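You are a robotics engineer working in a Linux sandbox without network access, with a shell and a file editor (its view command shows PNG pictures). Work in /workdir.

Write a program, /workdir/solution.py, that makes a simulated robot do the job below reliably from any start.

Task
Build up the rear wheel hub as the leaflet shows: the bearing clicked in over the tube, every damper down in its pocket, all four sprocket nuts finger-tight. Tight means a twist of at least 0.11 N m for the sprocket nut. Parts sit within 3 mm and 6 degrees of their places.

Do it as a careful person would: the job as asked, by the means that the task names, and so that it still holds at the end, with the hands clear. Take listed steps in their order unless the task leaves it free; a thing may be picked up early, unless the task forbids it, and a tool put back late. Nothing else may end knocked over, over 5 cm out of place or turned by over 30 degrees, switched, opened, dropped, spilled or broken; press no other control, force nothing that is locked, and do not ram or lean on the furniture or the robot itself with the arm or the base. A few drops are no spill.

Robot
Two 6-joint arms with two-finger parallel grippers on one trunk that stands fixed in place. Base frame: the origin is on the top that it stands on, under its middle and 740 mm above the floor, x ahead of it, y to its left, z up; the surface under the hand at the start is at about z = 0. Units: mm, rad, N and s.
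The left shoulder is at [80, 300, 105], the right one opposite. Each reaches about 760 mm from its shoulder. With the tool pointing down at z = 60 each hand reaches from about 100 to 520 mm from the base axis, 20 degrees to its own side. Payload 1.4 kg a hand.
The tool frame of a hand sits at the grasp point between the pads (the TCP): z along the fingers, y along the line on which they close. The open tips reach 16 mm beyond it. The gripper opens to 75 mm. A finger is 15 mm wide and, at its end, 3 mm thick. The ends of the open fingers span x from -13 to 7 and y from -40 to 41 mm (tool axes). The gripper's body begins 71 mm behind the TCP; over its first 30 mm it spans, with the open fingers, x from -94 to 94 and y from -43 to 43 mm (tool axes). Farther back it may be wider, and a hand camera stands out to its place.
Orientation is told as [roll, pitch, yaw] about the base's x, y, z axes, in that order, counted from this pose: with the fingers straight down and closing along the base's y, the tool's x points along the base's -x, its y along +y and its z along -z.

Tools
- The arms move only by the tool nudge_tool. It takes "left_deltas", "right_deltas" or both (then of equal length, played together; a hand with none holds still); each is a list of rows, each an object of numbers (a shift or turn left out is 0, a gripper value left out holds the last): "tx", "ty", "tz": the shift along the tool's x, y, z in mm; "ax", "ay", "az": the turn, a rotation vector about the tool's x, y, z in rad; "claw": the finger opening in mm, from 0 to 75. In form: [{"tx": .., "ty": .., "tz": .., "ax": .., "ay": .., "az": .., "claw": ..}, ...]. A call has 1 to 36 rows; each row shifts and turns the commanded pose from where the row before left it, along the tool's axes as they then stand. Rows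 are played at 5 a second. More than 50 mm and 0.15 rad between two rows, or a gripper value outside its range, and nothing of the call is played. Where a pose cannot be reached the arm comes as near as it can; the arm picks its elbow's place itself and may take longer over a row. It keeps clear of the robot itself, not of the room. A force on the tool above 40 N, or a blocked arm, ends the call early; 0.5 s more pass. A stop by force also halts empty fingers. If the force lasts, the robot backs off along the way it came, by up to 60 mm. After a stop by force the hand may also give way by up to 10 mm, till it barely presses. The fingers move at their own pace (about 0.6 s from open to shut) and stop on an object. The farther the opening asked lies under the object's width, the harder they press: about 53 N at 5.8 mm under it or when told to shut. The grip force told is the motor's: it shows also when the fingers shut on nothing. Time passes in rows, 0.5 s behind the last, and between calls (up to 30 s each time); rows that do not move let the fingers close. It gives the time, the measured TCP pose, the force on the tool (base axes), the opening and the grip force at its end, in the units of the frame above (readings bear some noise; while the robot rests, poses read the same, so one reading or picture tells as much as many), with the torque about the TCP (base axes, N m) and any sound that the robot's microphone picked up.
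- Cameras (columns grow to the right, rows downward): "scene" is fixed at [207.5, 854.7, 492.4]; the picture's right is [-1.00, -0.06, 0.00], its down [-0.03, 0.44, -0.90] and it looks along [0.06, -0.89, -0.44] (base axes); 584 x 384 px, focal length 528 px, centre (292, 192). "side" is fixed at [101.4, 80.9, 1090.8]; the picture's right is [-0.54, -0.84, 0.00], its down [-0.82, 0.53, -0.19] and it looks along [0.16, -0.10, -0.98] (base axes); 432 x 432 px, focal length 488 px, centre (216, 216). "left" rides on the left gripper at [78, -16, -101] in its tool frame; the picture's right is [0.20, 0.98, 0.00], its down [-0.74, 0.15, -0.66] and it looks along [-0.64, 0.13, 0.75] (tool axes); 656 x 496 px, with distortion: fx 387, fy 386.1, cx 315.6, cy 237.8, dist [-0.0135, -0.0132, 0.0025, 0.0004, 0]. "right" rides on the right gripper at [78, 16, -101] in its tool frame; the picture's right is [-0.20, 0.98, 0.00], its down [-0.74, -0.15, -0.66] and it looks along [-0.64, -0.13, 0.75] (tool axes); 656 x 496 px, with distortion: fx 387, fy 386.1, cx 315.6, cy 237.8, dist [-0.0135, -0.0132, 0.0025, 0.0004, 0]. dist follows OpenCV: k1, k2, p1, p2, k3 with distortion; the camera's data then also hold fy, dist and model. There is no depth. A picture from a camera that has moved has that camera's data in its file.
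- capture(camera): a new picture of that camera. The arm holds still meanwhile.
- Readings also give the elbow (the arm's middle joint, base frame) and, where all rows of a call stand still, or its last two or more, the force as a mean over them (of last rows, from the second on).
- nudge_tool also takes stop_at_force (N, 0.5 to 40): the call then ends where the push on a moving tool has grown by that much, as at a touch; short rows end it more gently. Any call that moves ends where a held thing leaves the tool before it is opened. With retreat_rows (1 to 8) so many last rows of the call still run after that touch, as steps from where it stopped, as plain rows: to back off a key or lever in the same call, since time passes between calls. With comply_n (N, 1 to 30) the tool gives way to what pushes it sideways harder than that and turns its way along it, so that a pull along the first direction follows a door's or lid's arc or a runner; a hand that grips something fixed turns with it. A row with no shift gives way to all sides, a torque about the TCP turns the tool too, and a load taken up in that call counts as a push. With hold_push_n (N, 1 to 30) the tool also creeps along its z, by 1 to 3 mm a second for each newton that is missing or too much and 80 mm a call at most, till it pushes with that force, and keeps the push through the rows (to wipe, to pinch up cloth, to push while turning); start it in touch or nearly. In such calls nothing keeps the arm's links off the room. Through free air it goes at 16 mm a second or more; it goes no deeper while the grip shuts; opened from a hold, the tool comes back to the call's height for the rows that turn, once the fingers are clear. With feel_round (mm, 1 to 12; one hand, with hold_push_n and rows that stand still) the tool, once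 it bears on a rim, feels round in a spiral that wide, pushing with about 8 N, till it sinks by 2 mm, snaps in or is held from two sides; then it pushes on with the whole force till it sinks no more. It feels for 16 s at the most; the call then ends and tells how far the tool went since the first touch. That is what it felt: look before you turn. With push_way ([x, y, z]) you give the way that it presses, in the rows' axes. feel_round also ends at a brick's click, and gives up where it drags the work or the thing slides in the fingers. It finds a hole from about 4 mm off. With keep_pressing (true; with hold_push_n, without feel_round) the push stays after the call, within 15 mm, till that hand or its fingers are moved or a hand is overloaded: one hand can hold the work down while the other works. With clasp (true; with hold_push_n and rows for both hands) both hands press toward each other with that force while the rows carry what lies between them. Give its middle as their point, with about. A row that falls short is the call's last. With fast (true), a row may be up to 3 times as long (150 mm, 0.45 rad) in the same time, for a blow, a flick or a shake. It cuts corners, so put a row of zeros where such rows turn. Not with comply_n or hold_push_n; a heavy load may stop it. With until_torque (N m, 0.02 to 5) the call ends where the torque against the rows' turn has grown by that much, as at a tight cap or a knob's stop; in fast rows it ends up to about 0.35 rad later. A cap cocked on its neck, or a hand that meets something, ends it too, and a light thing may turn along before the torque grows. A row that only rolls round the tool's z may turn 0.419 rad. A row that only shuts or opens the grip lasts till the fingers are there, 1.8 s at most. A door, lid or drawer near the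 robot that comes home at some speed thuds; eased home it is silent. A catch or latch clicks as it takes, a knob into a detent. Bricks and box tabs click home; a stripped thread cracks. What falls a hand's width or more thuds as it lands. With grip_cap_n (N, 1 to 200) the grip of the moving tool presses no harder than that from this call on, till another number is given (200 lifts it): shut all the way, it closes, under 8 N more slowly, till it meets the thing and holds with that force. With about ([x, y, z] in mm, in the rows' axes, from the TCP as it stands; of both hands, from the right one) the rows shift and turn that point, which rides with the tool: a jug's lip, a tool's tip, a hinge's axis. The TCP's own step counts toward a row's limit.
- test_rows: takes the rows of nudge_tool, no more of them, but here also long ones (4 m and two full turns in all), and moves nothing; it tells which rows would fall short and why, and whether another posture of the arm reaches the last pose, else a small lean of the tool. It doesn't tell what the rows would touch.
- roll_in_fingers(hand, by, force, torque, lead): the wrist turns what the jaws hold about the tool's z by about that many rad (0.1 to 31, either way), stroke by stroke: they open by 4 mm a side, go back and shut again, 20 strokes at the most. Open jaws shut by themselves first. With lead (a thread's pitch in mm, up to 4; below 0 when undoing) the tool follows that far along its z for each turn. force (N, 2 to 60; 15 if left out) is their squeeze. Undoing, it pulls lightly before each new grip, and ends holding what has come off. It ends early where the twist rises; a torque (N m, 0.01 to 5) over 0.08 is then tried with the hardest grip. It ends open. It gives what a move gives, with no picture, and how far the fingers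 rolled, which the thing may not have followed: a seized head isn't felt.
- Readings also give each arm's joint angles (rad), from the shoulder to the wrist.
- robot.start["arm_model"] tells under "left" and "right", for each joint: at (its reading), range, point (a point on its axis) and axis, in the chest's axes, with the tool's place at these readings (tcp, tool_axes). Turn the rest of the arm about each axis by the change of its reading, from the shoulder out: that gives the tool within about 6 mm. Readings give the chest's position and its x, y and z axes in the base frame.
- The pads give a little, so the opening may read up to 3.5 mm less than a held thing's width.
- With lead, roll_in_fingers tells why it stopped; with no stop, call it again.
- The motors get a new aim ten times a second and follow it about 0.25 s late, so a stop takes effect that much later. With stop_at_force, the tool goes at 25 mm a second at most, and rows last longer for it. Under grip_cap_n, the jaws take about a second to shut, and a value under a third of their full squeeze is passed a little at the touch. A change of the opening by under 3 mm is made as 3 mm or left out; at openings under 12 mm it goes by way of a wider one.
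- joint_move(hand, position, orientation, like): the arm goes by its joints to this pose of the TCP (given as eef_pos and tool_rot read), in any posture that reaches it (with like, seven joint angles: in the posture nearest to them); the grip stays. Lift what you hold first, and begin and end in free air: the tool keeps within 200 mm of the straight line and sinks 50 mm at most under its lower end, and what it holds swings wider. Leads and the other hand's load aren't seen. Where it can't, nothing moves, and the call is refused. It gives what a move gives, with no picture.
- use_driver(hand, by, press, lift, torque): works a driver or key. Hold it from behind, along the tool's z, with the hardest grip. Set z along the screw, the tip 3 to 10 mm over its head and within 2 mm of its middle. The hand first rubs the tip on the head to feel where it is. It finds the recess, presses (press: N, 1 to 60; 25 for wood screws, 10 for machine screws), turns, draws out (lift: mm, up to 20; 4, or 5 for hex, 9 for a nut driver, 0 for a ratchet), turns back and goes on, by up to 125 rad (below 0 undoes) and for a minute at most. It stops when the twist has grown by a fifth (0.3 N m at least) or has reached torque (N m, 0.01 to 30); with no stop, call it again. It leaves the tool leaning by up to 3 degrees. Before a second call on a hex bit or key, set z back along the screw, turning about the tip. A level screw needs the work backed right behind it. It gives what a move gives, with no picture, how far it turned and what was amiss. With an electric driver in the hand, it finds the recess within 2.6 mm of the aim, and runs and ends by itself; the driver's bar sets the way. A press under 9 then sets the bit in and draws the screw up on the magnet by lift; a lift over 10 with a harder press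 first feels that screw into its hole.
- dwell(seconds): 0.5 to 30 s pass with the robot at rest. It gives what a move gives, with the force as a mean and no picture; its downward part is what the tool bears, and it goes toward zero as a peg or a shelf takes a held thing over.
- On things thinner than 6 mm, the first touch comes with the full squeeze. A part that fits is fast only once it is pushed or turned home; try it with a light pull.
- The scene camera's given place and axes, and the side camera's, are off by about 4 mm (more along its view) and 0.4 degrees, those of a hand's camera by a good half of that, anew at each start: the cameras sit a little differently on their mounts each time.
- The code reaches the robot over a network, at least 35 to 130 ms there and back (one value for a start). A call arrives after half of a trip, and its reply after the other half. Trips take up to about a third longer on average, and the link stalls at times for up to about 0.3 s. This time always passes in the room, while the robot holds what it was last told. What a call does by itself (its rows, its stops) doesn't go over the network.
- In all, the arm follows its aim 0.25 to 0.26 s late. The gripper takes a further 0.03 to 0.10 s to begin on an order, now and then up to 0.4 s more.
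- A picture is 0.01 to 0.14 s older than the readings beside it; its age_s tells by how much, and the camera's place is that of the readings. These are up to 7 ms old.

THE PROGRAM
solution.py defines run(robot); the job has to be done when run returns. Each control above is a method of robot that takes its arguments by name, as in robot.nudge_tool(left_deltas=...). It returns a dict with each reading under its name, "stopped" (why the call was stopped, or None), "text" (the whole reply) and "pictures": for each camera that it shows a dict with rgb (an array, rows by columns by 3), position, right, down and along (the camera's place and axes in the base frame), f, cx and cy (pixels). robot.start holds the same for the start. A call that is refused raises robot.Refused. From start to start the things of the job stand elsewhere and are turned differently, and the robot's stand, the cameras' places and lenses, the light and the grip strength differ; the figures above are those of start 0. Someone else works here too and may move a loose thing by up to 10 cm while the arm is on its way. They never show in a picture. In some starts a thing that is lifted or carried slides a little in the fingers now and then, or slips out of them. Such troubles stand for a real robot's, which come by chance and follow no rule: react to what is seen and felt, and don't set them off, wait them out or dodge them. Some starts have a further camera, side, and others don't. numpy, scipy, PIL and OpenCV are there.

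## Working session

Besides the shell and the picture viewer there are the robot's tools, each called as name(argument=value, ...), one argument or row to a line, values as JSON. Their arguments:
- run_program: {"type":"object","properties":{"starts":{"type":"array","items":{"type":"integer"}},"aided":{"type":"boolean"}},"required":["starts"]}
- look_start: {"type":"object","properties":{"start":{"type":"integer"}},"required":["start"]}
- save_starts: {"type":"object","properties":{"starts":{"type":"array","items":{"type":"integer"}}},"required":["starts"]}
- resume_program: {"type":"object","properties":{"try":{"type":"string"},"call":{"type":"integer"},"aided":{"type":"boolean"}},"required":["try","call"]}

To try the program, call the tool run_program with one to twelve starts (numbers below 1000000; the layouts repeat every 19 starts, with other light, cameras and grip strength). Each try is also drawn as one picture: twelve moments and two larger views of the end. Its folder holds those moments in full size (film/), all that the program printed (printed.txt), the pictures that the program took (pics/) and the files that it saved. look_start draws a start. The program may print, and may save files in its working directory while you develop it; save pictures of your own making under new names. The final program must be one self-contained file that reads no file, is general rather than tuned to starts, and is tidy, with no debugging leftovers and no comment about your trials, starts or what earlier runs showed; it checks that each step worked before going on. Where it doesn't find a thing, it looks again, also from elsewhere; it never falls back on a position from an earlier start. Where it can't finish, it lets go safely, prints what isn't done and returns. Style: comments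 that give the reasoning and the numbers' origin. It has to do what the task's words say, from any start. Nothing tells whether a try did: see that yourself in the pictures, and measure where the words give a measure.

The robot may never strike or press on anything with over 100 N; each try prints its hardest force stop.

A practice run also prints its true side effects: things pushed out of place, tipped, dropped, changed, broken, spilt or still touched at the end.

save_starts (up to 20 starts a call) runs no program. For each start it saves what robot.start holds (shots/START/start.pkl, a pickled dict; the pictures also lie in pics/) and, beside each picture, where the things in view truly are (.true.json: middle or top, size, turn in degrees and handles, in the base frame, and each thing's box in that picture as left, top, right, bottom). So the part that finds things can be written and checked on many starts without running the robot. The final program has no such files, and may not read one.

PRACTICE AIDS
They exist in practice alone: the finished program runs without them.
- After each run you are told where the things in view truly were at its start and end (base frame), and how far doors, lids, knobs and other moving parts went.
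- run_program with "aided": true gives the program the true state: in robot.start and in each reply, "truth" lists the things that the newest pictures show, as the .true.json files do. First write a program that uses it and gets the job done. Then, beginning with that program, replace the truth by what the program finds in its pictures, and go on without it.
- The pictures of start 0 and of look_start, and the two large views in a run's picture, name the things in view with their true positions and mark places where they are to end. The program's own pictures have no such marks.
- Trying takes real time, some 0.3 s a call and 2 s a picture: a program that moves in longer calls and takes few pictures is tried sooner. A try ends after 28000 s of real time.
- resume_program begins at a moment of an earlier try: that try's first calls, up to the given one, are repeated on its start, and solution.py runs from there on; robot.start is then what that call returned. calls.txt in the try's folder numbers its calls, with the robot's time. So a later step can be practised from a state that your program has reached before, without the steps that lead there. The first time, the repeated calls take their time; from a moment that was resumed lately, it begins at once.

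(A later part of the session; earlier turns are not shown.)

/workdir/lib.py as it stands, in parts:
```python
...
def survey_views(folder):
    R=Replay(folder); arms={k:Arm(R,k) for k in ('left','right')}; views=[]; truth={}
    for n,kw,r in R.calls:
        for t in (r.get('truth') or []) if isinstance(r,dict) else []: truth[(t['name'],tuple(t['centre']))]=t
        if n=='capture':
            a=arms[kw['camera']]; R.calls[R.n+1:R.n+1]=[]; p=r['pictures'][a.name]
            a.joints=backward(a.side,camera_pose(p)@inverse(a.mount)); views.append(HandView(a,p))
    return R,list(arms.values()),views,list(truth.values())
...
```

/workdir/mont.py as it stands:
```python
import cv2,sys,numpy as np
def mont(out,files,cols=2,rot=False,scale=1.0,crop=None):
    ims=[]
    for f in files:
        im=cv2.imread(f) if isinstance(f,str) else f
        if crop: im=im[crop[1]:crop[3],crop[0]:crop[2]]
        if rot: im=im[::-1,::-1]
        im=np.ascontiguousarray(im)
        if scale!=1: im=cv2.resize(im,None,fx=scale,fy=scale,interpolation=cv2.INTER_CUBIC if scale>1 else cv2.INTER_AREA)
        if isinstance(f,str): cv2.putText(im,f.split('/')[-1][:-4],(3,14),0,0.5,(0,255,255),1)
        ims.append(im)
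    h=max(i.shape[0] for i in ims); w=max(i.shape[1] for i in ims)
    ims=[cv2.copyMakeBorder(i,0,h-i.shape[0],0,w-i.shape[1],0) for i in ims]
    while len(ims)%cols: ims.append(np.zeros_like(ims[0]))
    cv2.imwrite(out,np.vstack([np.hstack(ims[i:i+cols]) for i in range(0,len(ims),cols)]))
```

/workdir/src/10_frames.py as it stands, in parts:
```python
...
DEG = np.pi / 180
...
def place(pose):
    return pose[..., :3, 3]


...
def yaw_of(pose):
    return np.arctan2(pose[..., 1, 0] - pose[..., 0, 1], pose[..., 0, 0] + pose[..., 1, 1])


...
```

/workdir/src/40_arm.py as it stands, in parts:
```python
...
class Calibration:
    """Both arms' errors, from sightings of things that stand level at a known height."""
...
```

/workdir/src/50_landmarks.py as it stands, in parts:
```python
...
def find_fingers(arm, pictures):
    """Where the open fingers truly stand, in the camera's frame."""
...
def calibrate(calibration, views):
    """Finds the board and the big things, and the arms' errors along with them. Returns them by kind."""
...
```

```bash
cd /workdir; cat > t16.py <<'E'
from lib import *
import sys
for s in sys.argv[1:]:
    t=time.time()
    R,arms,views,truth=survey_views(f'007_start{s}')
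    for a in arms: a.fingers=find_fingers(a,[v.picture for v in views if v.arm is a])
    L=calibrate(Calibration(arms),views)
    print(s,{k.name:(place(v.pose).round(1),round(yaw_of(v.pose)/DEG,1)) for k,v in L.items()},time.time()-t)
E
(python3 t16.py 23 25 27 31 35 > /tmp/a.txt 2>&1 &  python3 t16.py 24 26 29 34 37 > /tmp/b.txt 2>&1; wait); cut -c1-330 /tmp/a.txt /tmp/b.txt
```

```text
fingers 0.8518695828259536
fingers 0.7878885165361442
first sightings [('hub', 'r', 0.87), ('carrier', 'r', 0.88), ('sprocket', 'r', 0.95), ('carrier', 'r', 0.9), ('sprocket', 'r', 0.96), ('hub', 'r', 0.87), ('carrier', 'l', 0.86), ('sprocket', 'l', 0.95), ('hub', 'l', 0.87), ('carrier', 'l', 0.86), ('hub', 'l', 0.85), ('sprocket', 'l', 0.94), ('sprocket', 'l', 0.96)]
sightings 30 misfit 0.7 1.4
sightings 30 misfit 1.0 2.2
sightings 30 misfit 1.2 3.1
23 {'hub': (array([317.2, -87.8,  14. ]), np.float64(0.8)), 'carrier': (array([279.8,  71.7,  12. ]), np.float64(0.7)), 'sprocket': (array([390.7, 185.4,  26. ]), np.float64(0.8)), 'board': (array([352.1, -87.4,   0. ]), np.float64(0.7))} 45.1325478553772
fingers 0.7940245140729633
fingers 0.7994038172832391
first sightings [('hub', 'r', 0.85), ('hub', 'r', 0.87), ('sprocket', 'l', 0.96), ('carrier', 'l', 0.82), ('sprocket', 'l', 0.94), ('carrier', 'l', 0.86), ('hub', 'l', 0.88), ('sprocket', 'l', 0.95), ('hub', 'l', 0.84), ('carrier', 'l', 0.92), ('sprocket', 'l', 0.95), ('carrier', 'l', 0.89), ('sprocket', 'l', 0.96)]
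sightings 28 misfit 0.7 1.5
sightings 28 misfit 1.1 1.9
sightings 28 misfit 1.4 2.6
25 {'hub': (array([321.2,  51.4,  14. ]), np.float64(-1.4)), 'carrier': (array([290.1, 212.3,  12. ]), np.float64(-1.3)), 'sprocket': (array([405.2, 321.3,  26. ]), np.float64(-1.5)), 'board': (array([356.1,  50.3,   0. ]), np.float64(-1.5))} 30.90770983695984
fingers 0.835497957757698
fingers 0.7842710956273954
first sightings [('carrier', 'r', 0.85), ('sprocket', 'r', 0.75), ('hub', 'r', 0.89), ('carrier', 'r', 0.86), ('hub', 'r', 0.84), ('sprocket', 'l', 0.87), ('sprocket', 'l', 0.89), ('carrier', 'l', 0.89), ('sprocket', 'l', 0.89), ('hub', 'l', 0.86), ('hub', 'l', 0.85), ('sprocket', 'l', 0.9), ('carrier', 'l', 0.82), ('sprocket', 
sightings 31 misfit 0.8 2.4
sightings 31 misfit 1.3 3.2
sightings 31 misfit 1.5 3.5
27 {'hub': (array([266.5, -40.3,  14. ]), np.float64(0.9)), 'sprocket': (array([339.4, 233.3,  26. ]), np.float64(0.9)), 'carrier': (array([229.1, 119.2,  12. ]), np.float64(1.0)), 'board': (array([301.5, -39.4,   0. ]), np.float64(0.9))} 38.293582916259766
fingers 0.7999277355772638
fingers 0.8045807829136571
first sightings [('hub', 'r', 0.86), ('carrier', 'r', 0.88), ('hub', 'r', 0.85), ('sprocket', 'l', 0.81), ('sprocket', 'l', 0.78), ('carrier', 'l', 0.68), ('carrier', 'l', 0.76), ('sprocket', 'l', 0.78), ('hub', 'l', 0.82), ('hub', 'l', 0.8), ('carrier', 'l', 0.82), ('sprocket', 'l', 0.8), ('carrier', 'l', 0.82), ('sprocket', 'l
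sightings 30 misfit 1.1 2.4
sightings 30 misfit 1.6 3.3
sightings 30 misfit 1.9 3.7
31 {'hub': (array([313.8,  68.8,  14. ]), np.float64(1.4)), 'carrier': (array([274.9, 228.2,  12. ]), np.float64(1.5)), 'sprocket': (array([385.4, 342.7,  26. ]), np.float64(1.3)), 'board': (array([348.5,  69.9,   0. ]), np.float64(1.3))} 32.76009178161621
fingers 0.83236186560506
fingers 0.762780591083432
first sightings [('carrier', 'r', 0.83), ('hub', 'r', 0.89), ('sprocket', 'r', 0.84), ('carrier', 'r', 0.86), ('hub', 'r', 0.87), ('sprocket', 'l', 0.96), ('sprocket', 'l', 0.98), ('carrier', 'l', 0.94), ('sprocket', 'l', 0.96), ('hub', 'l', 0.85), ('hub', 'l', 0.87), ('sprocket', 'l', 0.95), ('sprocket', 'l', 0.97), ('carrier',
sightings 30 misfit 0.7 2.0
sightings 30 misfit 1.3 2.6
sightings 30 misfit 1.6 2.8
35 {'hub': (array([264.6, -43.2,  14. ]), np.float64(-0.0)), 'sprocket': (array([341.9, 228.8,  26. ]), np.float64(-0.1)), 'carrier': (array([229.5, 116.8,  12. ]), np.float64(-0.2)), 'board': (array([299.6, -43.3,   0. ]), np.float64(-0.1))} 27.0901358127594
fingers 0.8222871171466408
fingers 0.7976296626343273
first sightings [('carrier', 'r', 0.84), ('hub', 'r', 0.88), ('hub', 'r', 0.83), ('carrier', 'r', 0.85), ('sprocket', 'l', 0.96), ('carrier', 'l', 0.86), ('sprocket', 'l', 0.96), ('hub', 'l', 0.84), ('sprocket', 'l', 0.96), ('carrier', 'l', 0.9), ('carrier', 'l', 0.89), ('sprocket', 'l', 0.97)]
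sightings 30 misfit 0.8 1.5
sightings 30 misfit 1.2 2.2
sightings 30 misfit 1.4 2.4
24 {'hub': (array([310.8,   7.2,  14. ]), np.float64(-0.5)), 'sprocket': (array([390.2, 278.8,  26. ]), np.float64(-0.4)), 'carrier': (array([277. , 167.4,  12. ]), np.float64(-0.5)), 'board': (array([346. ,   7.1,   0. ]), np.float64(-0.4))} 43.97661900520325
fingers 0.8129851693566278
fingers 0.7623858782563797
first sightings [('carrier', 'r', 0.87), ('hub', 'r', 0.86), ('hub', 'r', 0.87), ('carrier', 'r', 0.87), ('sprocket', 'l', 0.97), ('carrier', 'l', 0.86), ('sprocket', 'l', 0.96), ('hub', 'l', 0.86), ('sprocket', 'l', 0.95), ('carrier', 'l', 0.91), ('carrier', 'l', 0.9), ('sprocket', 'l', 0.96)]
sightings 31 misfit 0.9 1.6
sightings 31 misfit 1.3 2.1
sightings 31 misfit 1.6 2.7
26 {'hub': (array([309.3,   9.7,  14. ]), np.float64(-0.7)), 'carrier': (array([276. , 170.2,  12. ]), np.float64(-0.6)), 'sprocket': (array([389.6, 280.8,  26. ]), np.float64(-0.7)), 'board': (array([344.2,   9.2,   0. ]), np.float64(-0.7))} 36.73840665817261
fingers 0.8051796139039273
fingers 0.8041016531698579
first sightings [('hub', 'r', 0.8), ('hub', 'r', 0.78), ('sprocket', 'l', 0.86), ('carrier', 'l', 0.77), ('carrier', 'l', 0.84), ('sprocket', 'l', 0.89), ('carrier', 'l', 0.8), ('hub', 'l', 0.85), ('carrier', 'l', 0.82), ('sprocket', 'l', 0.82), ('hub', 'l', 0.77), ('carrier', 'l', 0.86), ('hub', 'l', 0.82), ('sprocket', 'l', 0.
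sightings 27 misfit 0.9 2.3
sightings 27 misfit 1.1 3.2
sightings 27 misfit 1.2 3.5
29 {'hub': (array([308.9, 157.7,  14. ]), np.float64(90.3)), 'carrier': (array([273.1, 317.4,  12. ]), np.float64(90.3)), 'sprocket': (array([385. , 430.4,  26. ]), np.float64(90.4)), 'board': (array([343.9, 157.5,   0. ]), np.float64(0.4))} 29.4170560836792
fingers 0.8337744765014864
fingers 0.7851326741041932
first sightings [('hub', 'r', 0.75), ('carrier', 'r', 0.84), ('sprocket', 'r', 0.85), ('carrier', 'r', 0.85), ('hub', 'r', 0.86), ('sprocket', 'l', 0.9), ('carrier', 'l', 0.84), ('sprocket', 'l', 0.88), ('hub', 'l', 0.82), ('hub', 'l', 0.87), ('carrier', 'l', 0.83), ('sprocket', 'l', 0.89), ('carrier', 'l', 0.82), ('sprocket', '
sightings 29 misfit 0.9 1.8
sightings 29 misfit 1.3 2.2
sightings 29 misfit 1.6 2.8
34 {'hub': (array([301.5, -38. ,  14. ]), np.float64(0.1)), 'carrier': (array([265.8, 121.8,  12. ]), np.float64(0.2)), 'sprocket': (array([378.1, 234.5,  26. ]), np.float64(0.1)), 'board': (array([336.3, -37.5,   0. ]), np.float64(0.1))} 28.0281240940094
fingers 0.8070620772940411
fingers 0.7482163705065965
first sightings [('hub', 'r', 0.82), ('carrier', 'r', 0.83), ('hub', 'r', 0.83), ('sprocket', 'l', 0.95), ('carrier', 'l', 0.82), ('sprocket', 'l', 0.95), ('hub', 'l', 0.89), ('carrier', 'l', 0.86), ('sprocket', 'l', 0.95), ('hub', 'l', 0.86), ('carrier', 'l', 0.92), ('sprocket', 'l', 0.96), ('carrier', 'l', 0.91), ('sprocket', 
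sightings 30 misfit 0.8 1.4
sightings 29 misfit 1.2 1.9
sightings 29 misfit 1.5 2.4
37 {'hub': (array([326.7,  55.6,  14. ]), np.float64(-0.4)), 'carrier': (array([292.7, 215.9,  12. ]), np.float64(-0.7)), 'sprocket': (array([406.1, 326.8,  26. ]), np.float64(-0.5)), 'board': (array([361.5,  55. ,   0. ]), np.float64(-0.5))} 29.01121163368225
```

run_program(
  starts=[38,40,41,47,49],
)

```text
start 38: the program ran to its end; ended at 2960 s after 808 calls; force stops 0; side effects: none; picture: runs/035_start38/film.png
truly, at the start (base frame, mm): long distance tube middle [217.0, 50.0, 34.0], turned -81.0 degrees; black rubber damper middle [478.0, -142.0, 22.0], turned 29.0 degrees; black rubber damper middle [449.0, 37.0, 22.0], turned -144.0 degrees; black rubber damper middle [339.0, -272.0, 22.0], turned -81.0 degrees; black rubber damper middle [435.0, -333.0, 22.0], turned 110.0 degrees; sprocket carrier middle [280.0, 170.0, 33.0], turned -90.0 degrees; gold sprocket middle [392.0, 282.0, 29.0], turned -90.0 degrees; short black axle collar middle [263.0, -274.0, 24.0], turned -95.0 degrees; orange wheel bearing middle [149.0, 13.0, 6.0], turned -129.0 degrees; sprocket nut middle [390.0, -129.0, 19.0], turned 40.0 degrees; sprocket nut middle [439.0, -205.0, 19.0], turned 172.0 degrees; sprocket nut middle [197.0, -106.0, 7.0], turned -58.0 degrees; sprocket nut middle [242.0, -336.0, 19.0], turned 88.0 degrees; orange shop t-shirt middle [408.0, 583.0, 44.0], its own corners (two of the hem, then the upper outer ends) [[400.0, 677.0, 3.0], [426.0, 573.0, 2.0], [279.0, 664.0, 12.0], [467.0, 652.0, 1.0]], the middle of its top edge [376.0, 473.0, 5.0], 12% lying open; rear wheel hub middle [315.0, 10.0, 49.0], turned -90.0 degrees; hub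 parts board middle [350.0, 10.0, 13.0], turned -90.0 degrees
truly, at the end (base frame, mm): long distance tube middle [315.0, 10.0, 48.0], turned -82.0 degrees; black rubber damper middle [354.0, 10.0, 72.0], turned -1.0 degrees; black rubber damper middle [314.0, 49.0, 72.0], turned 90.0 degrees; black rubber damper middle [315.0, -29.0, 72.0], turned -90.0 degrees; black rubber damper middle [276.0, 9.0, 72.0], turned -180.0 degrees; sprocket carrier middle [280.0, 170.0, 33.0], turned -90.0 degrees; gold sprocket middle [392.0, 282.0, 29.0], turned -90.0 degrees; short black axle collar middle [263.0, -274.0, 24.0], turned -95.0 degrees; orange wheel bearing middle [315.0, 10.0, 76.0], turned -113.0 degrees; sprocket nut middle [390.0, -129.0, 19.0], turned 40.0 degrees; sprocket nut middle [439.0, -205.0, 19.0], turned 172.0 degrees; sprocket nut middle [197.0, -106.0, 7.0], turned -58.0 degrees; sprocket nut middle [242.0, -336.0, 19.0], turned 88.0 degrees; orange shop t-shirt middle [408.0, 583.0, 44.0], its own corners (two of the hem, then the upper outer ends) [[400.0, 677.0, 3.0], [426.0, 573.0, 2.0], [279.0, 664.0, 12.0], [467.0, 652.0, 1.0]], the middle of its top edge [376.0, 473.0, 5.0], 12% lying open; rear wheel hub middle [315.0, 10.0, 49.0], turned -90.0 degrees; hub parts board middle [350.0, 10.0, 13.0], turned -90.0 degrees
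stopped: the damper won't get into its place. Not done: damper, carrier, sprocket, nut, nut, nut, nut, collar.

start 40: the program ran to its end; ended at 476 s after 364 calls; force stops 0; side effects: none; picture: runs/035_start40/film.png
truly, at the start (base frame, mm): long distance tube middle [158.0, 65.0, 22.0], turned -9.0 degrees; black rubber damper middle [431.0, -15.0, 22.0], turned 162.0 degrees; black rubber damper middle [448.0, -117.0, 22.0], turned -152.0 degrees; black rubber damper middle [445.0, -228.0, 22.0], turned 149.0 degrees; black rubber damper middle [307.0, -295.0, 22.0], turned -122.0 degrees; sprocket carrier middle [280.0, 220.0, 33.0], turned -90.0 degrees; gold sprocket middle [392.0, 332.0, 29.0], turned -90.0 degrees; short black axle collar middle [223.0, -241.0, 24.0], turned -22.0 degrees; orange wheel bearing middle [127.0, -122.0, 6.0], turned -49.0 degrees; sprocket nut middle [323.0, -109.0, 19.0], turned 165.0 degrees; sprocket nut middle [422.0, 146.0, 19.0], turned 130.0 degrees; sprocket nut middle [119.0, -3.0, 7.0], turned -15.0 degrees; sprocket nut middle [299.0, -231.0, 19.0], turned 25.0 degrees; rear wheel hub middle [315.0, 60.0, 49.0], turned -90.0 degrees; hub parts board middle [350.0, 60.0, 13.0], turned -90.0 degrees; hub leaflet middle [628.0, 82.0, 133.0], turned -90.0 degrees
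truly, at the end (base frame, mm): long distance tube middle [315.0, 60.0, 48.0], turned 171.0 degrees; black rubber damper middle [315.0, 99.0, 72.0], turned 89.0 degrees; black rubber damper middle [313.0, 22.0, 92.0], turned -90.0 degrees; black rubber damper middle [276.0, 58.0, 72.0], turned 180.0 degrees; black rubber damper middle [315.0, 20.0, 72.0], turned -90.0 degrees; sprocket carrier middle [280.0, 220.0, 33.0], turned -90.0 degrees; gold sprocket middle [392.0, 332.0, 29.0], turned -90.0 degrees; short black axle collar middle [223.0, -241.0, 24.0], turned -22.0 degrees; orange wheel bearing middle [315.0, 59.0, 76.0], turned -64.0 degrees; sprocket nut middle [323.0, -109.0, 19.0], turned 165.0 degrees; sprocket nut middle [422.0, 146.0, 19.0], turned 130.0 degrees; sprocket nut middle [119.0, -3.0, 7.0], turned -15.0 degrees; sprocket nut middle [299.0, -231.0, 19.0], turned 25.0 degrees; rear wheel hub middle [315.0, 59.0, 49.0], turned -90.0 degrees; orange shop t-shirt middle [408.0, 633.0, 44.0], its own corners (two of the hem, then the upper outer ends) [[400.0, 727.0, 3.0], [426.0, 623.0, 2.0], [279.0, 714.0, 12.0], [467.0, 702.0, 1.0]], the middle of its top edge [376.0, 523.0, 5.0], 12% lying open; hub parts board middle [350.0, 60.0, 13.0], turned -90.0 degrees
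stopped: the damper won't get into its place. Not done: damper, damper, carrier, sprocket, nut, nut, nut, nut, collar.

start 41: the program ran to its end; ended at 1420 s after 1278 calls; force stops 14, the hardest at 56 N; side effects: rh nut is still touched; picture: runs/035_start41/film.png
truly, at the start (base frame, mm): long distance tube middle [260.0, -179.0, 34.0], turned 53.0 degrees; black rubber damper middle [395.0, -152.0, 22.0], turned 80.0 degrees; black rubber damper middle [452.0, 125.0, 22.0], turned -143.0 degrees; black rubber damper middle [312.0, -286.0, 22.0], turned 34.0 degrees; black rubber damper middle [411.0, -238.0, 22.0], turned -152.0 degrees; sprocket carrier middle [280.0, 220.0, 33.0], turned -90.0 degrees; gold sprocket middle [392.0, 332.0, 29.0], turned -90.0 degrees; short black axle collar middle [232.0, -274.0, 24.0], turned 103.0 degrees; orange wheel bearing middle [196.0, -139.0, 6.0], turned 105.0 degrees; sprocket nut middle [291.0, -117.0, 19.0], turned 6.0 degrees; sprocket nut middle [124.0, -184.0, 7.0], turned -138.0 degrees; sprocket nut middle [477.0, -292.0, 19.0], turned -113.0 degrees; rear wheel hub middle [315.0, 60.0, 49.0], turned -90.0 degrees; hub parts board middle [350.0, 60.0, 13.0], turned -90.0 degrees; hub leaflet middle [622.0, -48.0, 133.0], turned -91.0 degrees; orange shop t-shirt middle [408.0, 633.0, 44.0], its own corners (two of the hem, then the upper outer ends) [[400.0, 727.0, 3.0], [426.0, 623.0, 2.0], [279.0, 714.0, 12.0], [467.0, 702.0, 1.0]], the middle of its top edge [376.0, 523.0, 5.0], 12% lying open
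truly, at the end (base frame, mm): long distance tube middle [302.0, 62.0, 48.0], turned 111.0 degrees; black rubber damper middle [296.0, 100.0, 72.0], turned 98.0 degrees; black rubber damper middle [263.0, 55.0, 72.0], turned -172.0 degrees; black rubber damper middle [307.0, 24.0, 72.0], turned -81.0 degrees; black rubber damper middle [340.0, 67.0, 72.0], turned 8.0 degrees; sprocket carrier middle [197.0, 347.0, 146.0], turned -39.0 degrees; gold sprocket middle [194.0, 346.0, 150.0], turned -39.0 degrees; short black axle collar middle [232.0, -274.0, 24.0], turned 103.0 degrees; orange wheel bearing middle [302.0, 62.0, 76.0], turned -157.0 degrees; sprocket nut middle [200.0, 301.0, 154.0], turned -110.0 degrees; sprocket nut middle [215.0, 350.0, 193.0], turned 164.0 degrees; sprocket nut middle [124.0, -184.0, 7.0], turned -138.0 degrees; sprocket nut middle [477.0, -292.0, 19.0], turned -113.0 degrees; rear wheel hub middle [302.0, 62.0, 49.0], turned -82.0 degrees; hub parts board middle [350.0, 60.0, 13.0], turned -90.0 degrees; orange shop t-shirt middle [408.0, 633.0, 44.0], its own corners (two of the hem, then the upper outer ends) [[400.0, 727.0, 3.0], [426.0, 623.0, 2.0], [279.0, 714.0, 12.0], [467.0, 702.0, 1.0]], the middle of its top edge [376.0, 523.0, 5.0], 12% lying open
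could not put the part down: stopped in row 2 (left hand): the force on the tool passed its limit at 53 N (the readings are from after the stop); the commanded pose is now the measured one
stopped: the nut won't get into its place. Not done: nut, nut, nut, collar.

start 47: the program ran to its end; ended at 556 s after 398 calls; force stops 1, the hardest at 40 N; side effects: rh nut is still touched; picture: runs/035_start47/film.png
truly, at the start (base frame, mm): long distance tube middle [342.0, -222.0, 34.0], turned -73.0 degrees; black rubber damper middle [462.0, -95.0, 22.0], turned -50.0 degrees; black rubber damper middle [412.0, -186.0, 22.0], turned 90.0 degrees; black rubber damper middle [412.0, -252.0, 22.0], turned -90.0 degrees; black rubber damper middle [359.0, -350.0, 22.0], turned 92.0 degrees; sprocket carrier middle [280.0, 170.0, 33.0], turned -90.0 degrees; gold sprocket middle [392.0, 282.0, 29.0], turned -90.0 degrees; short black axle collar middle [273.0, -279.0, 24.0], turned -73.0 degrees; orange wheel bearing middle [223.0, -101.0, 18.0], turned 140.0 degrees; sprocket nut middle [474.0, 32.0, 19.0], turned 71.0 degrees; sprocket nut middle [481.0, 105.0, 19.0], turned 149.0 degrees; sprocket nut middle [115.0, -198.0, 7.0], turned -15.0 degrees; sprocket nut middle [487.0, -384.0, 7.0], turned -42.0 degrees; orange shop t-shirt middle [408.0, 583.0, 44.0], its own corners (two of the hem, then the upper outer ends) [[400.0, 677.0, 3.0], [426.0, 573.0, 2.0], [279.0, 664.0, 12.0], [467.0, 652.0, 1.0]], the middle of its top edge [376.0, 473.0, 5.0], 12% lying open; rear wheel hub middle [315.0, 10.0, 49.0], turned -90.0 degrees; hub parts board middle [350.0, 10.0, 13.0], turned -90.0 degrees
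truly, at the end (base frame, mm): long distance tube middle [314.0, 9.0, 48.0], turned -37.0 degrees; black rubber damper middle [354.0, 11.0, 72.0], turned 0.0 degrees; black rubber damper middle [314.0, 48.0, 72.0], turned 91.0 degrees; black rubber damper middle [314.0, -30.0, 72.0], turned -90.0 degrees; black rubber damper middle [276.0, 10.0, 72.0], turned -180.0 degrees; sprocket carrier middle [313.0, 11.0, 89.0], turned -180.0 degrees; gold sprocket middle [313.0, 11.0, 94.0], turned -90.0 degrees; short black axle collar middle [273.0, -279.0, 24.0], turned -73.0 degrees; orange wheel bearing middle [315.0, 9.0, 76.0], turned -156.0 degrees; sprocket nut middle [474.0, 32.0, 19.0], turned 72.0 degrees; sprocket nut middle [210.0, 354.0, 187.0], turned -11.0 degrees; sprocket nut middle [115.0, -198.0, 7.0], turned -15.0 degrees; sprocket nut middle [487.0, -384.0, 7.0], turned -42.0 degrees; orange shop t-shirt middle [408.0, 583.0, 44.0], its own corners (two of the hem, then the upper outer ends) [[400.0, 677.0, 3.0], [426.0, 573.0, 2.0], [279.0, 664.0, 12.0], [467.0, 652.0, 1.0]], the middle of its top edge [376.0, 473.0, 5.0], 12% lying open; rear wheel hub middle [315.0, 9.0, 49.0], turned -90.0 degrees; hub parts board middle [350.0, 10.0, 13.0], turned -90.0 degrees
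could not put the part down: there is no place to put the nut down
stopped: the nut won't get into its place. Not done: nut, nut, nut, nut, collar.

start 49: the program ran to its end; ended at 180 s after 91 calls; force stops 0; side effects: rh bearing is still touched; picture: runs/035_start49/film.png
truly, at the start (base frame, mm): long distance tube middle [150.0, -120.0, 22.0], turned -130.0 degrees; black rubber damper middle [448.0, 32.0, 22.0], turned -72.0 degrees; black rubber damper middle [463.0, -119.0, 22.0], turned -129.0 degrees; black rubber damper middle [499.0, -248.0, 17.0], turned 25.0 degrees; black rubber damper middle [389.0, -303.0, 22.0], turned 14.0 degrees; sprocket carrier middle [280.0, 220.0, 33.0], turned -90.0 degrees; gold sprocket middle [392.0, 332.0, 29.0], turned -90.0 degrees; short black axle collar middle [233.0, -279.0, 24.0], turned -116.0 degrees; orange wheel bearing middle [101.0, 24.0, 6.0], turned -102.0 degrees; sprocket nut middle [479.0, -58.0, 19.0], turned 86.0 degrees; sprocket nut middle [123.0, -73.0, 7.0], turned 179.0 degrees; rear wheel hub middle [315.0, 60.0, 49.0], turned -90.0 degrees; hub parts board middle [350.0, 60.0, 13.0], turned -90.0 degrees; hub leaflet middle [625.0, 60.0, 133.0], turned -90.0 degrees; orange shop t-shirt middle [408.0, 633.0, 44.0], its own corners (two of the hem, then the upper outer ends) [[400.0, 727.0, 3.0], [426.0, 623.0, 2.0], [279.0, 714.0, 12.0], [467.0, 702.0, 1.0]], the middle of its top edge [376.0, 523.0, 5.0], 12% lying open
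truly, at the end (base frame, mm): long distance tube middle [314.0, 60.0, 48.0], turned -93.0 degrees; black rubber damper middle [448.0, 32.0, 22.0], turned -72.0 degrees; black rubber damper middle [463.0, -119.0, 22.0], turned -129.0 degrees; black rubber damper middle [499.0, -248.0, 17.0], turned 25.0 degrees; black rubber damper middle [389.0, -303.0, 22.0], turned 14.0 degrees; sprocket carrier middle [280.0, 220.0, 33.0], turned -90.0 degrees; gold sprocket middle [392.0, 332.0, 29.0], turned -90.0 degrees; short black axle collar middle [233.0, -279.0, 24.0], turned -116.0 degrees; orange wheel bearing middle [210.0, -354.0, 187.0], turned -93.0 degrees; sprocket nut middle [479.0, -58.0, 19.0], turned 86.0 degrees; sprocket nut middle [123.0, -73.0, 7.0], turned 179.0 degrees; sprocket nut middle [289.0, -269.0, 19.0], turned -4.0 degrees; rear wheel hub middle [315.0, 60.0, 49.0], turned -90.0 degrees; orange shop t-shirt middle [408.0, 633.0, 44.0], its own corners (two of the hem, then the upper outer ends) [[400.0, 727.0, 3.0], [426.0, 623.0, 2.0], [279.0, 714.0, 12.0], [467.0, 702.0, 1.0]], the middle of its top edge [376.0, 523.0, 5.0], 12% lying open; hub parts board middle [350.0, 60.0, 13.0], turned -90.0 degrees
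could not put the part down: the right hand has no clear way
stopped: the bearing won't get into its place. Not done: bearing, damper, damper, damper, damper, carrier, sprocket, nut, nut, nut, nut, collar.
```

```bash
cd /workdir; cut -c1-210 runs/035_start49/log.txt | head -90
```

```text
[17 29s] fingers 0.77
[32 58s] fingers 0.8
[32 160s] first sightings [('hub', 'r', 0.83), ('hub', 'r', 0.82), ('sprocket', 'l', 0.91), ('carrier', 'l', 0.78), ('sprocket', 'l', 0.91), ('carrier', 'l', 0.87), ('sprocket', 'l', 0.9), ('hub', 'l', 0.87), (
[32 172s] sightings 28 misfit 1.0 1.8
[32 179s] sightings 28 misfit 1.3 2.7
[32 181s] sightings 28 misfit 1.5 3.9
[32 205s]    at [ 226.39 -283.51   15.  ] 3 5 collar 0 61 0.89 True
[32 211s]    at [454.88  30.32  15.  ] 3 5 damper 0 100 0.81 True
[32 217s]    at [ 381.17 -295.46   15.  ] 3 5 damper 0 114 0.8 True
[32 225s]    at [ 464.78 -127.55   15.  ] 3 5 damper 0 105 0.81 True
[32 237s]    at [105.51  14.37  15.  ] 2 3 bearing 0 74 0.7 True
[32 275s]    at [ 499.76 -279.21   15.  ] 3 10 damper 14 83 0.74 True
[32 280s]    at [ 285.83 -271.63   15.  ] 3 5 nut 0 29 0.83 True
[32 294s]    at [ 137.22 -111.12   15.  ] 2 15 tube 0 34 0.62 True
[32 309s]    at [ 135.18 -127.47   15.  ] 2 15 tube 0 34 0.62 True
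[32 315s]    at [327.52 -40.22  15.  ] 2 5 nut 0 24 0.82 True
[32 336s]    at [ 264.24 -317.26   15.  ] 3 20 tube 89 27 0.66 True
[32 345s]    at [121.3  -73.93  15.  ] 2 15 nut 0 20 0.67 True
[32 352s]    at [ 258.03 -316.86   15.  ] 3 20 tube 89 27 0.66 True
[32 354s]    at [476.68 -62.12  15.  ] 3 5 nut 0 20 0.72 True
[32 357s]    at [ 283.79 -316.86   15.  ] 3 20 tube 89 12 0.49 False
[32 360s]    at [ 313.78 -317.26   15.  ] 3 20 tube 89 7 0.46 False
[32 363s]    at [ 313.51 -316.86   15.  ] 3 20 tube 89 7 0.46 False
[32 365s]    at [ 205.32 -272.96   15.  ] 1 10 tube 0 49 0.72 True
[32 368s]    at [ 460.13 -318.84   15.  ] 3 20 tube 89 13 0.49 False
[32 370s]    at [ 430.41 -318.84   15.  ] 2 15 tube 89 12 0.5 False
[32 373s]    at [ 333.32 -316.86   15.  ] 3 20 tube 89 11 0.49 False
[32 376s]    at [ 148.43 -132.3    15.  ] 3 19 tube 0 36 0.69 True
[32 376s] [('stand', array([ 29.,   0., 350.]), 0), ('hub', array([314.,  57.,  49.]), 0), ('carrier', array([280., 218.,  33.]), 0), ('sprocket', array([393., 329.,  29.]), 0), ('board', array([348.,  57.,   6
[32 376s] checkpoint survey
[32 376s] PLAN tube [ 147. -121.   21.] 0 left lean -8 cost 1.88 True [ 0.  0. 78.]
[35 397s]   see tube 92 0.72 True True [ 0.17  0.18 -0.    2.16 -3.43 -0.94] z -1.66
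[39 402s]   took tube 17.5 [ 0.14  0.08 -0.22  0.    0.09 -0.37]
[41 406s]   held tube 0.65 84 0.7 [ 0.59  0.38 -0.08  0.29  0.24  0.18] 17.5
[41 406s]   onward True 1.18 [ 0.  0. 78.] 0
[44 412s]   held tube 0.66 87 0.71 [-0.4   0.21  0.06  0.18  0.13  0.1 ] 17.2
[44 412s]   base hub 0.87 167 [-0.09  0.03 -0.11 -0.34 -0.35 -0.03]
[46 415s]   held tube 0.7 94 0.74 [-0.07  0.31  0.01  0.21  0.03 -0.05] 17.2
[46 415s]   base hub 0.79 160 [-0.04  0.03  0.    0.06  0.19 -0.33]
[46 415s]   trim [-0.32 -1.23  0.21]
[48 420s]   held tube 0.68 68 0.72 [ 0.12  0.44 -0.02  0.23 -0.12  0.02] 17.2
[48 420s]   base hub 0.79 161 [-0.07  0.04  0.06  0.15 -0.21 -0.51]
[48 420s]    stands [ 0.39  0.48  0.17 -0.07 -0.1  -3.08] lag 2.31 [3.3, -4.2, 7.9]
[50 427s]   held tube 0.72 70 0.77 [ 0.05  1.14 -0.    0.59 -0.03 -0.03] 17.2
[50 427s]   base hub 0.81 164 [ 0.65  0.8   0.   -2.78  2.   -6.56]
[50 427s]    stands [ 0.11  0.18  0.1  -0.26  0.05 -3.06] lag 10.81 [-0.7, 0.5, 25.8]
[52 437s]   held tube 0.65 50 0.72 [ 0.29  1.44 -0.04 -0.16  0.09 -0.06] 17.2
[52 437s]   base hub 0.75 157 [-0.04  0.02  0.15  0.17  0.21 -0.03]
[52 437s]    stands [  1.43   1.59  -0.23   3.64  -3.24 -21.32] lag -1.03 [-3.9, 3.7, -2.3]
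[56 443s]   base hub 0.87 204 [-0.1  -0.    0.05  0.1  -0.27  0.55]
[56 446s]   cocked? 0.52 56 0.75 -> 0.36 49 0.65
[56 446s]   seated tube 0.52 56 0.75 high 1.5 tilt 0.57 [-0.15 -0.07]
[56 446s] checkpoint left12
[56 446s] PLAN bearing [98. 23.  7.] 0 right lean 8 cost 3.67 True [ 0.  0. 72.]
[61 455s]   see bearing 283 0.84 True True [-0.12 -0.1   0.    2.62  0.13  0.58] z 1.27
[66 460s]   took bearing 35.6 [-0.21  0.09 -0.02 -0.54 -0.15 -0.36]
[68 464s]   wide 0.51 178 0.61 -> 0.53 219 0.66
[68 464s]   held bearing 0.51 178 0.61 [-0.67  0.86 -0.1   1.65  0.04 -0.18] 35.6
[68 464s]   onward True 2.67 [ 0.  0. 72.] 0
[68 464s] TROUBLE the right hand has no clear way
[70 469s]   onward True 2.67 [ 0.  0. 72.] 0
[70 470s] TROUBLE the right hand has no clear way
[72 473s]   onward True 2.67 [ 0.  0. 72.] 0
[72 473s] TROUBLE the right hand has no clear way
[74 478s]   onward False inf [150.   0.   6.] 0
[74 478s] TROUBLE the right hand has no clear way
[76 484s]   onward False inf [150.   0.   6.] 0
[76 484s] TROUBLE the right hand has no clear way
[78 491s]   onward False inf [150.   0.   6.] 0
[78 491s] TROUBLE the right hand has no clear way
[79 495s]   onward False inf [150.   0.   6.] 0
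[79 495s] TROUBLE the right hand has no clear way
[80 500s]   onward False inf [150.   0.   6.] 0
[80 500s] TROUBLE the right hand has no clear way
[81 505s]   onward False inf [150.   0.   6.] 0
[81 505s] TROUBLE the right hand has no clear way
[82 510s]   onward False inf [150.   0.   6.] 0
[82 510s] TROUBLE the right hand has no clear way
[83 514s]   onward False inf [150.   0.   6.] 0
[83 514s] TROUBLE the right hand has no clear way
[84 517s]   onward False inf [150.   0.   6.] 0
[84 518s] TROUBLE the right hand has no clear way
[85 521s]   onward False inf [150.   0.   6.] 0
[85 521s] TROUBLE the right hand has no clear way
[86 526s]   onward False inf [150.   0.   6.] 0
[86 526s] TROUBLE the right hand has no clear way
[87 530s]   onward False inf [150.   0.   6.] 0
[87 531s] TROUBLE the right hand has no clear way
[88 535s]   onward False inf [150.   0.   6.] 0
[88 535s] TROUBLE the right hand has no clear way
```

```bash
cd /workdir; grep -v '    at \[' runs/035_start38/log.txt | cut -c1-190 | sed -n '7,175p'
```

```text
[32 353s] [('stand', array([ 29.,   0., 350.]), 0), ('hub', array([325.,  11.,  49.]), 0), ('carrier', array([291., 171.,  33.]), 0), ('sprocket', array([403., 283.,  29.]), 0), ('board', ar
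[32 353s] checkpoint survey
[32 354s] PLAN tube [224.  52.  23.] 0 right lean 8 cost 2.31 True [ 0.  0. 78.]
[35 378s]   see tube 87 0.72 True True [-0.25  0.12  0.    1.5   0.83  0.54] z 1.85
[39 383s]   took tube 17.5 [-0.04 -0.16  0.23  0.39 -0.02 -1.05]
[41 388s]   wide 0.38 5 0.42 -> 0.57 63 0.64
[41 388s]   held tube 0.57 63 0.64 [-0.05  2.05 -0.01 -0.55 -1.17 -3.91] 17.5
[41 388s]   onward True 1.84 [ 0.  0. 78.] 0
[44 393s]   held tube 0.56 74 0.67 [ 0.04 -0.05  0.    0.13  0.02 -0.26] 17.5
[44 393s]   base hub 0.81 164 [ 0.05  0.11 -0.04  0.62 -0.96  0.13]
[46 397s]   held tube 0.54 70 0.66 [ 0.06  0.3   0.01  0.43 -0.08 -0.25] 17.5
[46 397s]   base hub 0.82 155 [ 0.01  0.16 -0.03  0.71 -0.42  0.11]
[46 397s]   trim [-2.71  3.67  0.37]
[48 400s]   held tube 0.53 56 0.64 [ 0.02 -0.8   0.   -0.31  0.04 -0.27] 17.5
[48 400s]   base hub 0.8 150 [ 0.    0.21  0.12 -1.1   0.84  0.46]
[48 401s]    stands [ 0.17  0.72 -0.06 -0.72 -0.64 -5.64] lag -0.02 [1.4, 1.6, 0.8]
[50 406s]   held tube 0.57 55 0.65 [-0.01 -0.44 -0.   -0.12 -0.02 -0.2 ] 17.5
[50 406s]   base hub 0.83 154 [-0.06  0.79 -0.1  -1.65 -0.41 -2.05]
[50 406s]    stands [ 0.43 -0.69  0.16 -0.48 -0.66 -6.12] lag 11.34 [-5.0, 1.9, 20.4]
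[52 416s]   held tube 0.57 66 0.72 [ 0.17  0.44  0.02  0.2  -0.06 -0.08] 17.5
[52 416s]   base hub 0.8 144 [ 0.04  0.87  0.03 -2.24  0.05 -1.8 ]
[52 416s]    stands [ 0.17 -2.92 -0.43  7.54 -1.21 -6.29] lag 11.33 [-3.1, 3.5, 16.7]
[54 424s]   held tube 0.6 75 0.68 [-0.17 -0.32 -0.02  0.03  0.16 -0.13] 17.5
[54 424s]   base hub 0.82 153 [ 0.02  0.34  0.21 -2.06  1.4   0.34]
[54 424s]    stands [ 0.02  0.51 -0.09 -5.04  0.18 -4.63] lag 0.95 [0.5, 1.0, -0.2]
[56 430s]   held tube 0.63 66 0.65 [-0.05 -0.28 -0.01 -0.03 -0.03 -0.21] 17.5
[56 430s]   base hub 0.82 150 [-0.    0.83 -0.11 -1.83 -0.28 -2.14]
[56 430s]    stands [-0.01 -1.04  0.23 -5.32 -0.05 -5.81] lag 11.62 [-4.2, 1.1, 20.7]
[58 437s]   held tube 0.66 75 0.68 [-0.14  0.13 -0.02  0.19  0.16 -0.21] 17.5
[58 438s]   base hub 0.8 147 [ 0.04  0.22  0.09 -0.97  0.54  0.34]
[58 438s]    stands [-0.12  0.85 -0.06 -3.5   0.92 -5.85] lag -0.38 [0.2, 1.5, 2.1]
[60 444s]   held tube 0.59 55 0.67 [-0.04 -0.14 -0.    0.23 -0.05 -0.17] 17.5
[60 444s]   base hub 0.79 140 [ 0.03  0.24  0.14 -1.17  0.77  0.17]
[60 444s]    stands [ -0.14   0.89  -0.07  -2.47   1.94 -19.44] lag 0.18 [0.1, -0.5, 0.0]
[64 451s]   base hub 0.82 194 [ 0.07  0.11  0.16 -0.7   0.7   0.6 ]
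[64 452s]   seated tube 0.56 62 0.76 high 5.01 tilt 0.59 [ 0.15 -0.26]
[68 457s]   base hub 0.8 153 [ 0.02  0.26 -0.08  0.08 -0.92  0.14]
[70 462s]   press 8 [-3.6, -0.3, 12.9] False
[71 463s]   base hub 0.84 153 [ 0.04  0.76 -0.11 -0.9   0.01 -1.63]
[71 463s]   felt 0.81 right 0
[74 468s]   base hub 0.81 173 [0.05 0.13 0.03 0.15 0.18 0.38]
[74 471s]   cocked? 0.55 69 0.75 -> 0.54 103 0.87
[74 471s]   seated tube 0.55 69 0.75 high 3.12 tilt 0.54 [ 0.05 -0.21]
[74 471s] checkpoint left12
[74 471s] PLAN bearing [159.  15.   7.] 0 right lean -8 cost 2.94 True [ 0.  0. 72.]
[77 477s]   see bearing 294 0.86 True True [ 0.27  0.01 -0.   -0.54 -2.1   0.69] z 1.5
[82 482s]   took bearing 35.3 [ 0.15  0.04 -0.1   0.16  0.58  0.11]
[84 486s]   held bearing 0.79 317 0.83 [ 0.33 -0.1  -0.05 -1.71 -0.11  0.1 ] 35.3
[84 486s]   onward True 2.38 [ 0.  0. 72.] 0
[87 493s]   held bearing 0.77 310 0.82 [-0.03  0.36  0.01  0.08  0.02  0.01] 35.3
[87 493s]   base hub 0.72 124 [ 0.2   0.07  0.06 -1.23  0.77 -0.36]
[89 496s]   held bearing 0.76 334 0.85 [-0.21 -0.45  0.03  0.14  0.05 -0.33] 35.3
[89 496s]   base hub 0.72 113 [ 0.19  0.06  0.03 -0.77  0.39 -0.08]
[89 496s]   trim [-0.27  3.4   0.4 ]
[91 500s]   held bearing 0.75 278 0.85 [ 0.15 -0.02 -0.02 -0.15 -0.05  0.18] 35.3
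[91 500s]   base hub 0.74 110 [ 0.31  0.16  0.06 -0.63  0.44  0.02]
[91 500s]    stands [-0.4  -0.51  0.14 -0.07  0.15 -4.7 ] lag 1.07 [4.7, 4.7, 5.4]
[93 505s]   held bearing 0.75 273 0.84 [ 0.09 -0.17 -0.01 -0.18 -0.03  0.2 ] 35.3
[93 505s]   base hub 0.75 118 [ 0.32  0.27  0.05 -0.9   0.38 -0.58]
[93 505s]    stands [-0.06 -0.84  0.15 -0.06  0.35 -4.83] lag 3.01 [4.7, 3.5, 9.2]
[97 512s]   base hub 0.76 149 [ 0.14  0.02  0.25 -0.42  0.44  0.04]
[97 513s]   seated bearing 0.8 272 0.89 high 1.77 tilt 0.19 [0.07 0.01]
[101 518s]   base hub 0.83 142 [-0.01  0.25 -0.31  1.93 -0.99 -0.03]
[103 523s]     > nudge_tool heard: snap
[103 523s]   press 12 [-4.8, 0.2, 19.8] True
[104 524s]   base hub 0.82 135 [-0.1   0.88 -0.17 -0.54 -0.75 -2.03]
[104 524s]   felt 0.46 right 0
[107 529s]   base hub 0.81 150 [ 0.04  0.15  0.18 -0.42  0.81  0.36]
[107 530s]   seated bearing 0.88 244 0.82 high -0.02 tilt 0.17 [-0.04  0.11]
[107 530s] checkpoint left11
[107 532s] PLAN damper [ 348. -271.   22.] 0 right lean -8 cost 2.25 True [ -0. -38.  80.]
[110 539s]   see damper 252 0.77 True True [ 0.45  0.22 -0.37 -0.78  0.3   0.22] z 12.68
[115 545s]   took damper 28.9 [ 0.24  0.09  0.1  -0.49  0.04 -0.45]
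[117 550s]   held damper 0.56 273 0.79 [-0.8  -0.79 -0.23 -1.64 -0.33  0.96] 28.9
[117 550s]   onward True 1.55 [ -0. -38.  80.] 0
[120 556s]   held damper 0.55 262 0.78 [-0.07 -0.41  0.06 -0.37 -0.06  0.24] 28.9
[120 556s]   base hub 0.82 114 [ 0.06 -0.03 -0.22 -0.36 -0.1  -0.3 ]
[122 560s]   wide 0.5 208 0.7 -> 0.52 225 0.72
[122 560s]   held damper 0.5 208 0.7 [ 0.09  0.19  0.06  0.11 -0.08  0.03] 28.9
[122 560s]   base hub 0.82 123 [ 0.04 -0.01  0.19 -1.16  0.81 -0.17]
[122 560s]   trim [ 1.27  2.23 -0.79]
[124 565s]   wide 0.53 121 0.59 -> 0.53 126 0.59
[124 565s]   held damper 0.53 121 0.59 [ 0.6   0.73 -0.47  0.37 -0.23  0.3 ] 28.9
[124 565s]   base hub 0.79 116 [ 0.15 -0.11  0.1   0.06  0.39 -0.15]
[124 565s]    stands [-1.16  0.79  0.55  0.   -0.3  -8.22] lag -2.98 [3.3, 2.9, 0.4]
[126 569s]   wide 0.49 94 0.54 -> 0.38 115 0.59
[126 569s]   held damper 0.49 94 0.54 [ 0.04 -0.35 -0.03 -0.36 -0.08  0.48] 28.9
[126 569s]   base hub 0.8 117 [ 0.11 -0.11  0.1   0.17  0.21 -0.39]
[126 569s]    stands [-1.03  0.37  0.57  0.83  0.12 -8.78] lag -0.79 [1.2, 0.9, 0.0]
[130 578s]   base hub 0.78 130 [ 0.14 -0.03  0.05  0.04  0.58 -0.12]
[130 581s]   cocked? 0.42 89 0.59 -> 0.46 134 0.66
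[130 581s]   seated damper 0.46 134 0.66 high 11.55 tilt 3.78 [-3.6 -0.6]
[134 590s]   base hub 0.81 97 [-0.01  0.04 -0.65  0.66 -1.33  0.05]
[136 596s]   press 8 [-0.5, -0.1, 14.2] False
[137 598s]   base hub 0.8 87 [-0.12  0.26 -0.01  0.11 -1.31 -1.73]
[137 598s]   felt 0.36 right -4
[140 605s]   base hub 0.78 147 [-0.03  0.    0.27  0.93 -0.72  0.23]
[140 607s]   cocked? 0.52 127 0.7 -> 0.41 170 0.75
[140 607s]   seated damper 0.52 127 0.7 high 2.52 tilt 1.84 [-0.04 -0.99]
[140 607s] checkpoint left10
[140 609s] PLAN damper [ 444. -333.   22.] 0 right lean -8 cost 2.29 True [-38.   0.  80.]
[143 615s]   see damper 239 0.76 True True [-0.38  0.1   0.17 -0.87  1.96 -0.36] z 12.2
[147 622s]   took damper 28.9 [-0.18  0.2   0.07  0.69 -0.09 -0.11]
[149 627s]   held damper 0.62 284 0.8 [ 0.1   0.22  0.48  0.03 -0.07  0.57] 28.9
[149 627s]   onward True 1.54 [-38.   0.  80.] 0
[152 633s]   held damper 0.56 271 0.79 [-0.05 -0.4   0.05 -0.42 -0.02  0.66] 28.9
[152 633s]   base hub 0.71 107 [ 0.15  0.1  -0.03  0.22 -0.18 -0.57]
[154 636s]   held damper 0.56 205 0.7 [-0.18 -0.24  0.13 -0.2  -0.01  0.4 ] 28.9
[154 637s]   base hub 0.77 126 [ 0.11  0.05  0.03 -0.01  0.01 -0.33]
[154 637s]   trim [ 1.7   2.37 -1.  ]
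[156 640s]   held damper 0.61 200 0.73 [ 0.5  -0.17 -0.63 -0.36 -0.35 -0.51] 28.9
[156 641s]   base hub 0.75 122 [ 0.09  0.06 -0.11 -0.94  0.65 -0.15]
[156 641s]    stands [-0.15 -0.4   0.69  0.92 -1.49 -5.61] lag -0.13 [0.9, 1.8, 0.5]
[158 644s]   wide 0.5 126 0.62 -> 0.41 158 0.65
[158 644s]   held damper 0.5 126 0.62 [-0.33  0.07  0.44  0.11  0.27  0.46] 28.9
[158 644s]   base hub 0.75 124 [ 0.17  0.1   0.15 -0.89  0.76 -0.33]
[158 644s]    stands [-0.1  -0.05 -0.06  0.56 -0.24 -7.54] lag 0.54 [-0.3, 1.2, 1.4]
[162 653s]   base hub 0.76 144 [ 0.2   0.06  0.26 -1.14  1.04 -0.24]
[162 655s]   cocked? 0.51 111 0.65 -> 0.52 114 0.64
[162 655s]   seated damper 0.51 111 0.65 high 2.26 tilt 2.06 [-0.83 -0.3 ]
[166 662s]   base hub 0.74 102 [-0.03 -0.01  0.02  0.98 -0.27 -0.38]
[168 667s]   press 8 [2.7, 2.1, 17.0] False
[169 668s]   base hub 0.8 107 [-0.28 -0.07  0.17 -0.74 -0.19 -2.06]
[169 668s]   felt 0.42 right -4
[172 673s]   base hub 0.73 153 [ 0.04 -0.08 -0.1   0.47  0.05 -0.1 ]
[172 676s]   cocked? 0.55 72 0.56 -> 0.52 132 0.67
[172 676s]   seated damper 0.52 132 0.67 high 9.39 tilt 5.58 [-4.23  0.17]
[172 676s] checkpoint left9
[172 676s] PLAN damper [ 488. -143.   20.] 0 right lean -8 cost 3.45 True [38.  0. 80.]
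[175 683s]   see damper 228 0.83 True True [ 0.56  0.19  0.59 -1.95  2.5   0.88] z 11.09
[181 689s]   took damper 29.3 [-0.03  0.17  0.17 -1.09  1.11  0.16]
[183 693s]   held damper 0.73 196 0.81 [-0.66  0.23  0.46 -3.04 -0.47  0.42] 29.3
[183 693s]   onward True 1.84 [38.  0. 80.] 0
[186 699s]   held damper 0.66 198 0.82 [-0.65 -0.97 -0.39 -0.53  0.01  0.46] 29.3
[186 699s]   base hub 0.71 113 [ 0.07 -0.03 -0.09 -0.51 -0.68  0.04]
[188 702s]   held damper 0.69 204 0.83 [ 0.57  0.52  0.26  0.35 -0.16 -0.06] 29.3
[188 702s]   base hub 0.72 108 [ 0.14 -0.03 -0.05 -0.34  0.45 -0.34]
[188 702s]   trim [2.04 0.42 0.39]
[190 705s]   held damper 0.68 150 0.79 [-0.07 -0.06  0.   -0.27  0.04  0.19] 29.3
[190 705s]   base hub 0.71 112 [ 0.23  0.03  0.06  0.24 -0.41 -0.03]
[190 706s]    stands [-0.41  0.05 -0.23  0.86 -0.11 -6.46] lag -0.37 [2.2, 2.2, 0.9]
[192 709s]   held damper 0.65 152 0.8 [-0.04 -0.12  0.01 -0.11 -0.04  0.12] 29.3
[192 709s]   base hub 0.69 108 [ 0.22  0.08  0.06  0.1  -0.37 -0.02]
[192 709s]    stands [-0.07 -0.18 -0.22  1.67  0.21 -8.36] lag 0.26 [3.6, 4.4, 1.5]
[196 718s]   base hub 0.75 135 [ 0.08 -0.04  0.1  -0.6   0.54 -0.11]
[196 720s]   cocked? 0.37 99 0.64 -> 0.42 144 0.72
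[196 720s]   seated damper 0.42 144 0.72 high 9.16 tilt 7.72 [ 0.   -5.19]
[196 720s] TROUBLE the damper is stuck short of its place
[197 722s] PLAN damper [362.   5.  81.] 7 right lean -8 cost 5.04 True [ 0. 38. 80.]
[200 726s]   see damper 72 0.57 True False [ 0.95  3.36  2.32 -3.8   2.67  3.05] z 71.78
[204 731s]   took damper 0.0 [-0.24  0.05 -0.06  0.46 -0.11 -0.02]
[204 731s] TROUBLE the fingers didn't close on the damper as they should
[206 733s] PLAN damper [359.   9.  82.] 7 right lean -16 cost 5.03 True [ 0. 38. 80.]
[209 736s]   see damper 88 0.58 True False [-4.43 -0.58 -1.74 -4.81  2.42  2.43] z 74.21
[214 741s]   took damper 0.0 [-0.21  0.03 -0.03 -0.41 -0.19 -0.4 ]
[214 741s] TROUBLE the fingers didn't close on the damper as they should
[216 743s] PLAN damper [354.  11.  85.] 3 left lean -16 cost 4.67 True [38.  0. 80.]
[221 751s]   see damper 12 0.43 False False [ 1.55 -0.78 -1.38  3.3   2.34  0.75] z 74.95
[221 751s] TROUBLE the damper isn't where it was
[227 763s]   seek ['damper'] right [ 377. -103.  249.] []
[232 788s]   seek ['damper'] left [330.  75. 237.] []
[235 802s]   seek ['damper'] left [417.  44. 264.] []
[240 840s]   seek ['damper'] right [ 221. -122.  250.] [('damper', array([276., 124.,  22.]), 0)]
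[240 841s] PLAN damper [460.  38.  20.] 0 left lean -16 cost 5.38 True [ 0. 38. 80.]
[245 866s]   see damper 272 0.84 True True [ 0.01  0.37  0.03 -0.91 -1.22 -0.43] z 9.87
[249 872s]   took damper 28.1 [ 0.18  0.32  0.19  0.48  0.28 -0.02]
[251 877s]   held damper 0.67 216 0.74 [ 0.1  -1.56 -0.17 -2.5   1.03  1.45] 28.1
[251 877s]   onward True 3.66 [ 0. 38. 80.] 0
[254 887s]   wide 0.65 129 0.6 -> 0.66 130 0.6
```

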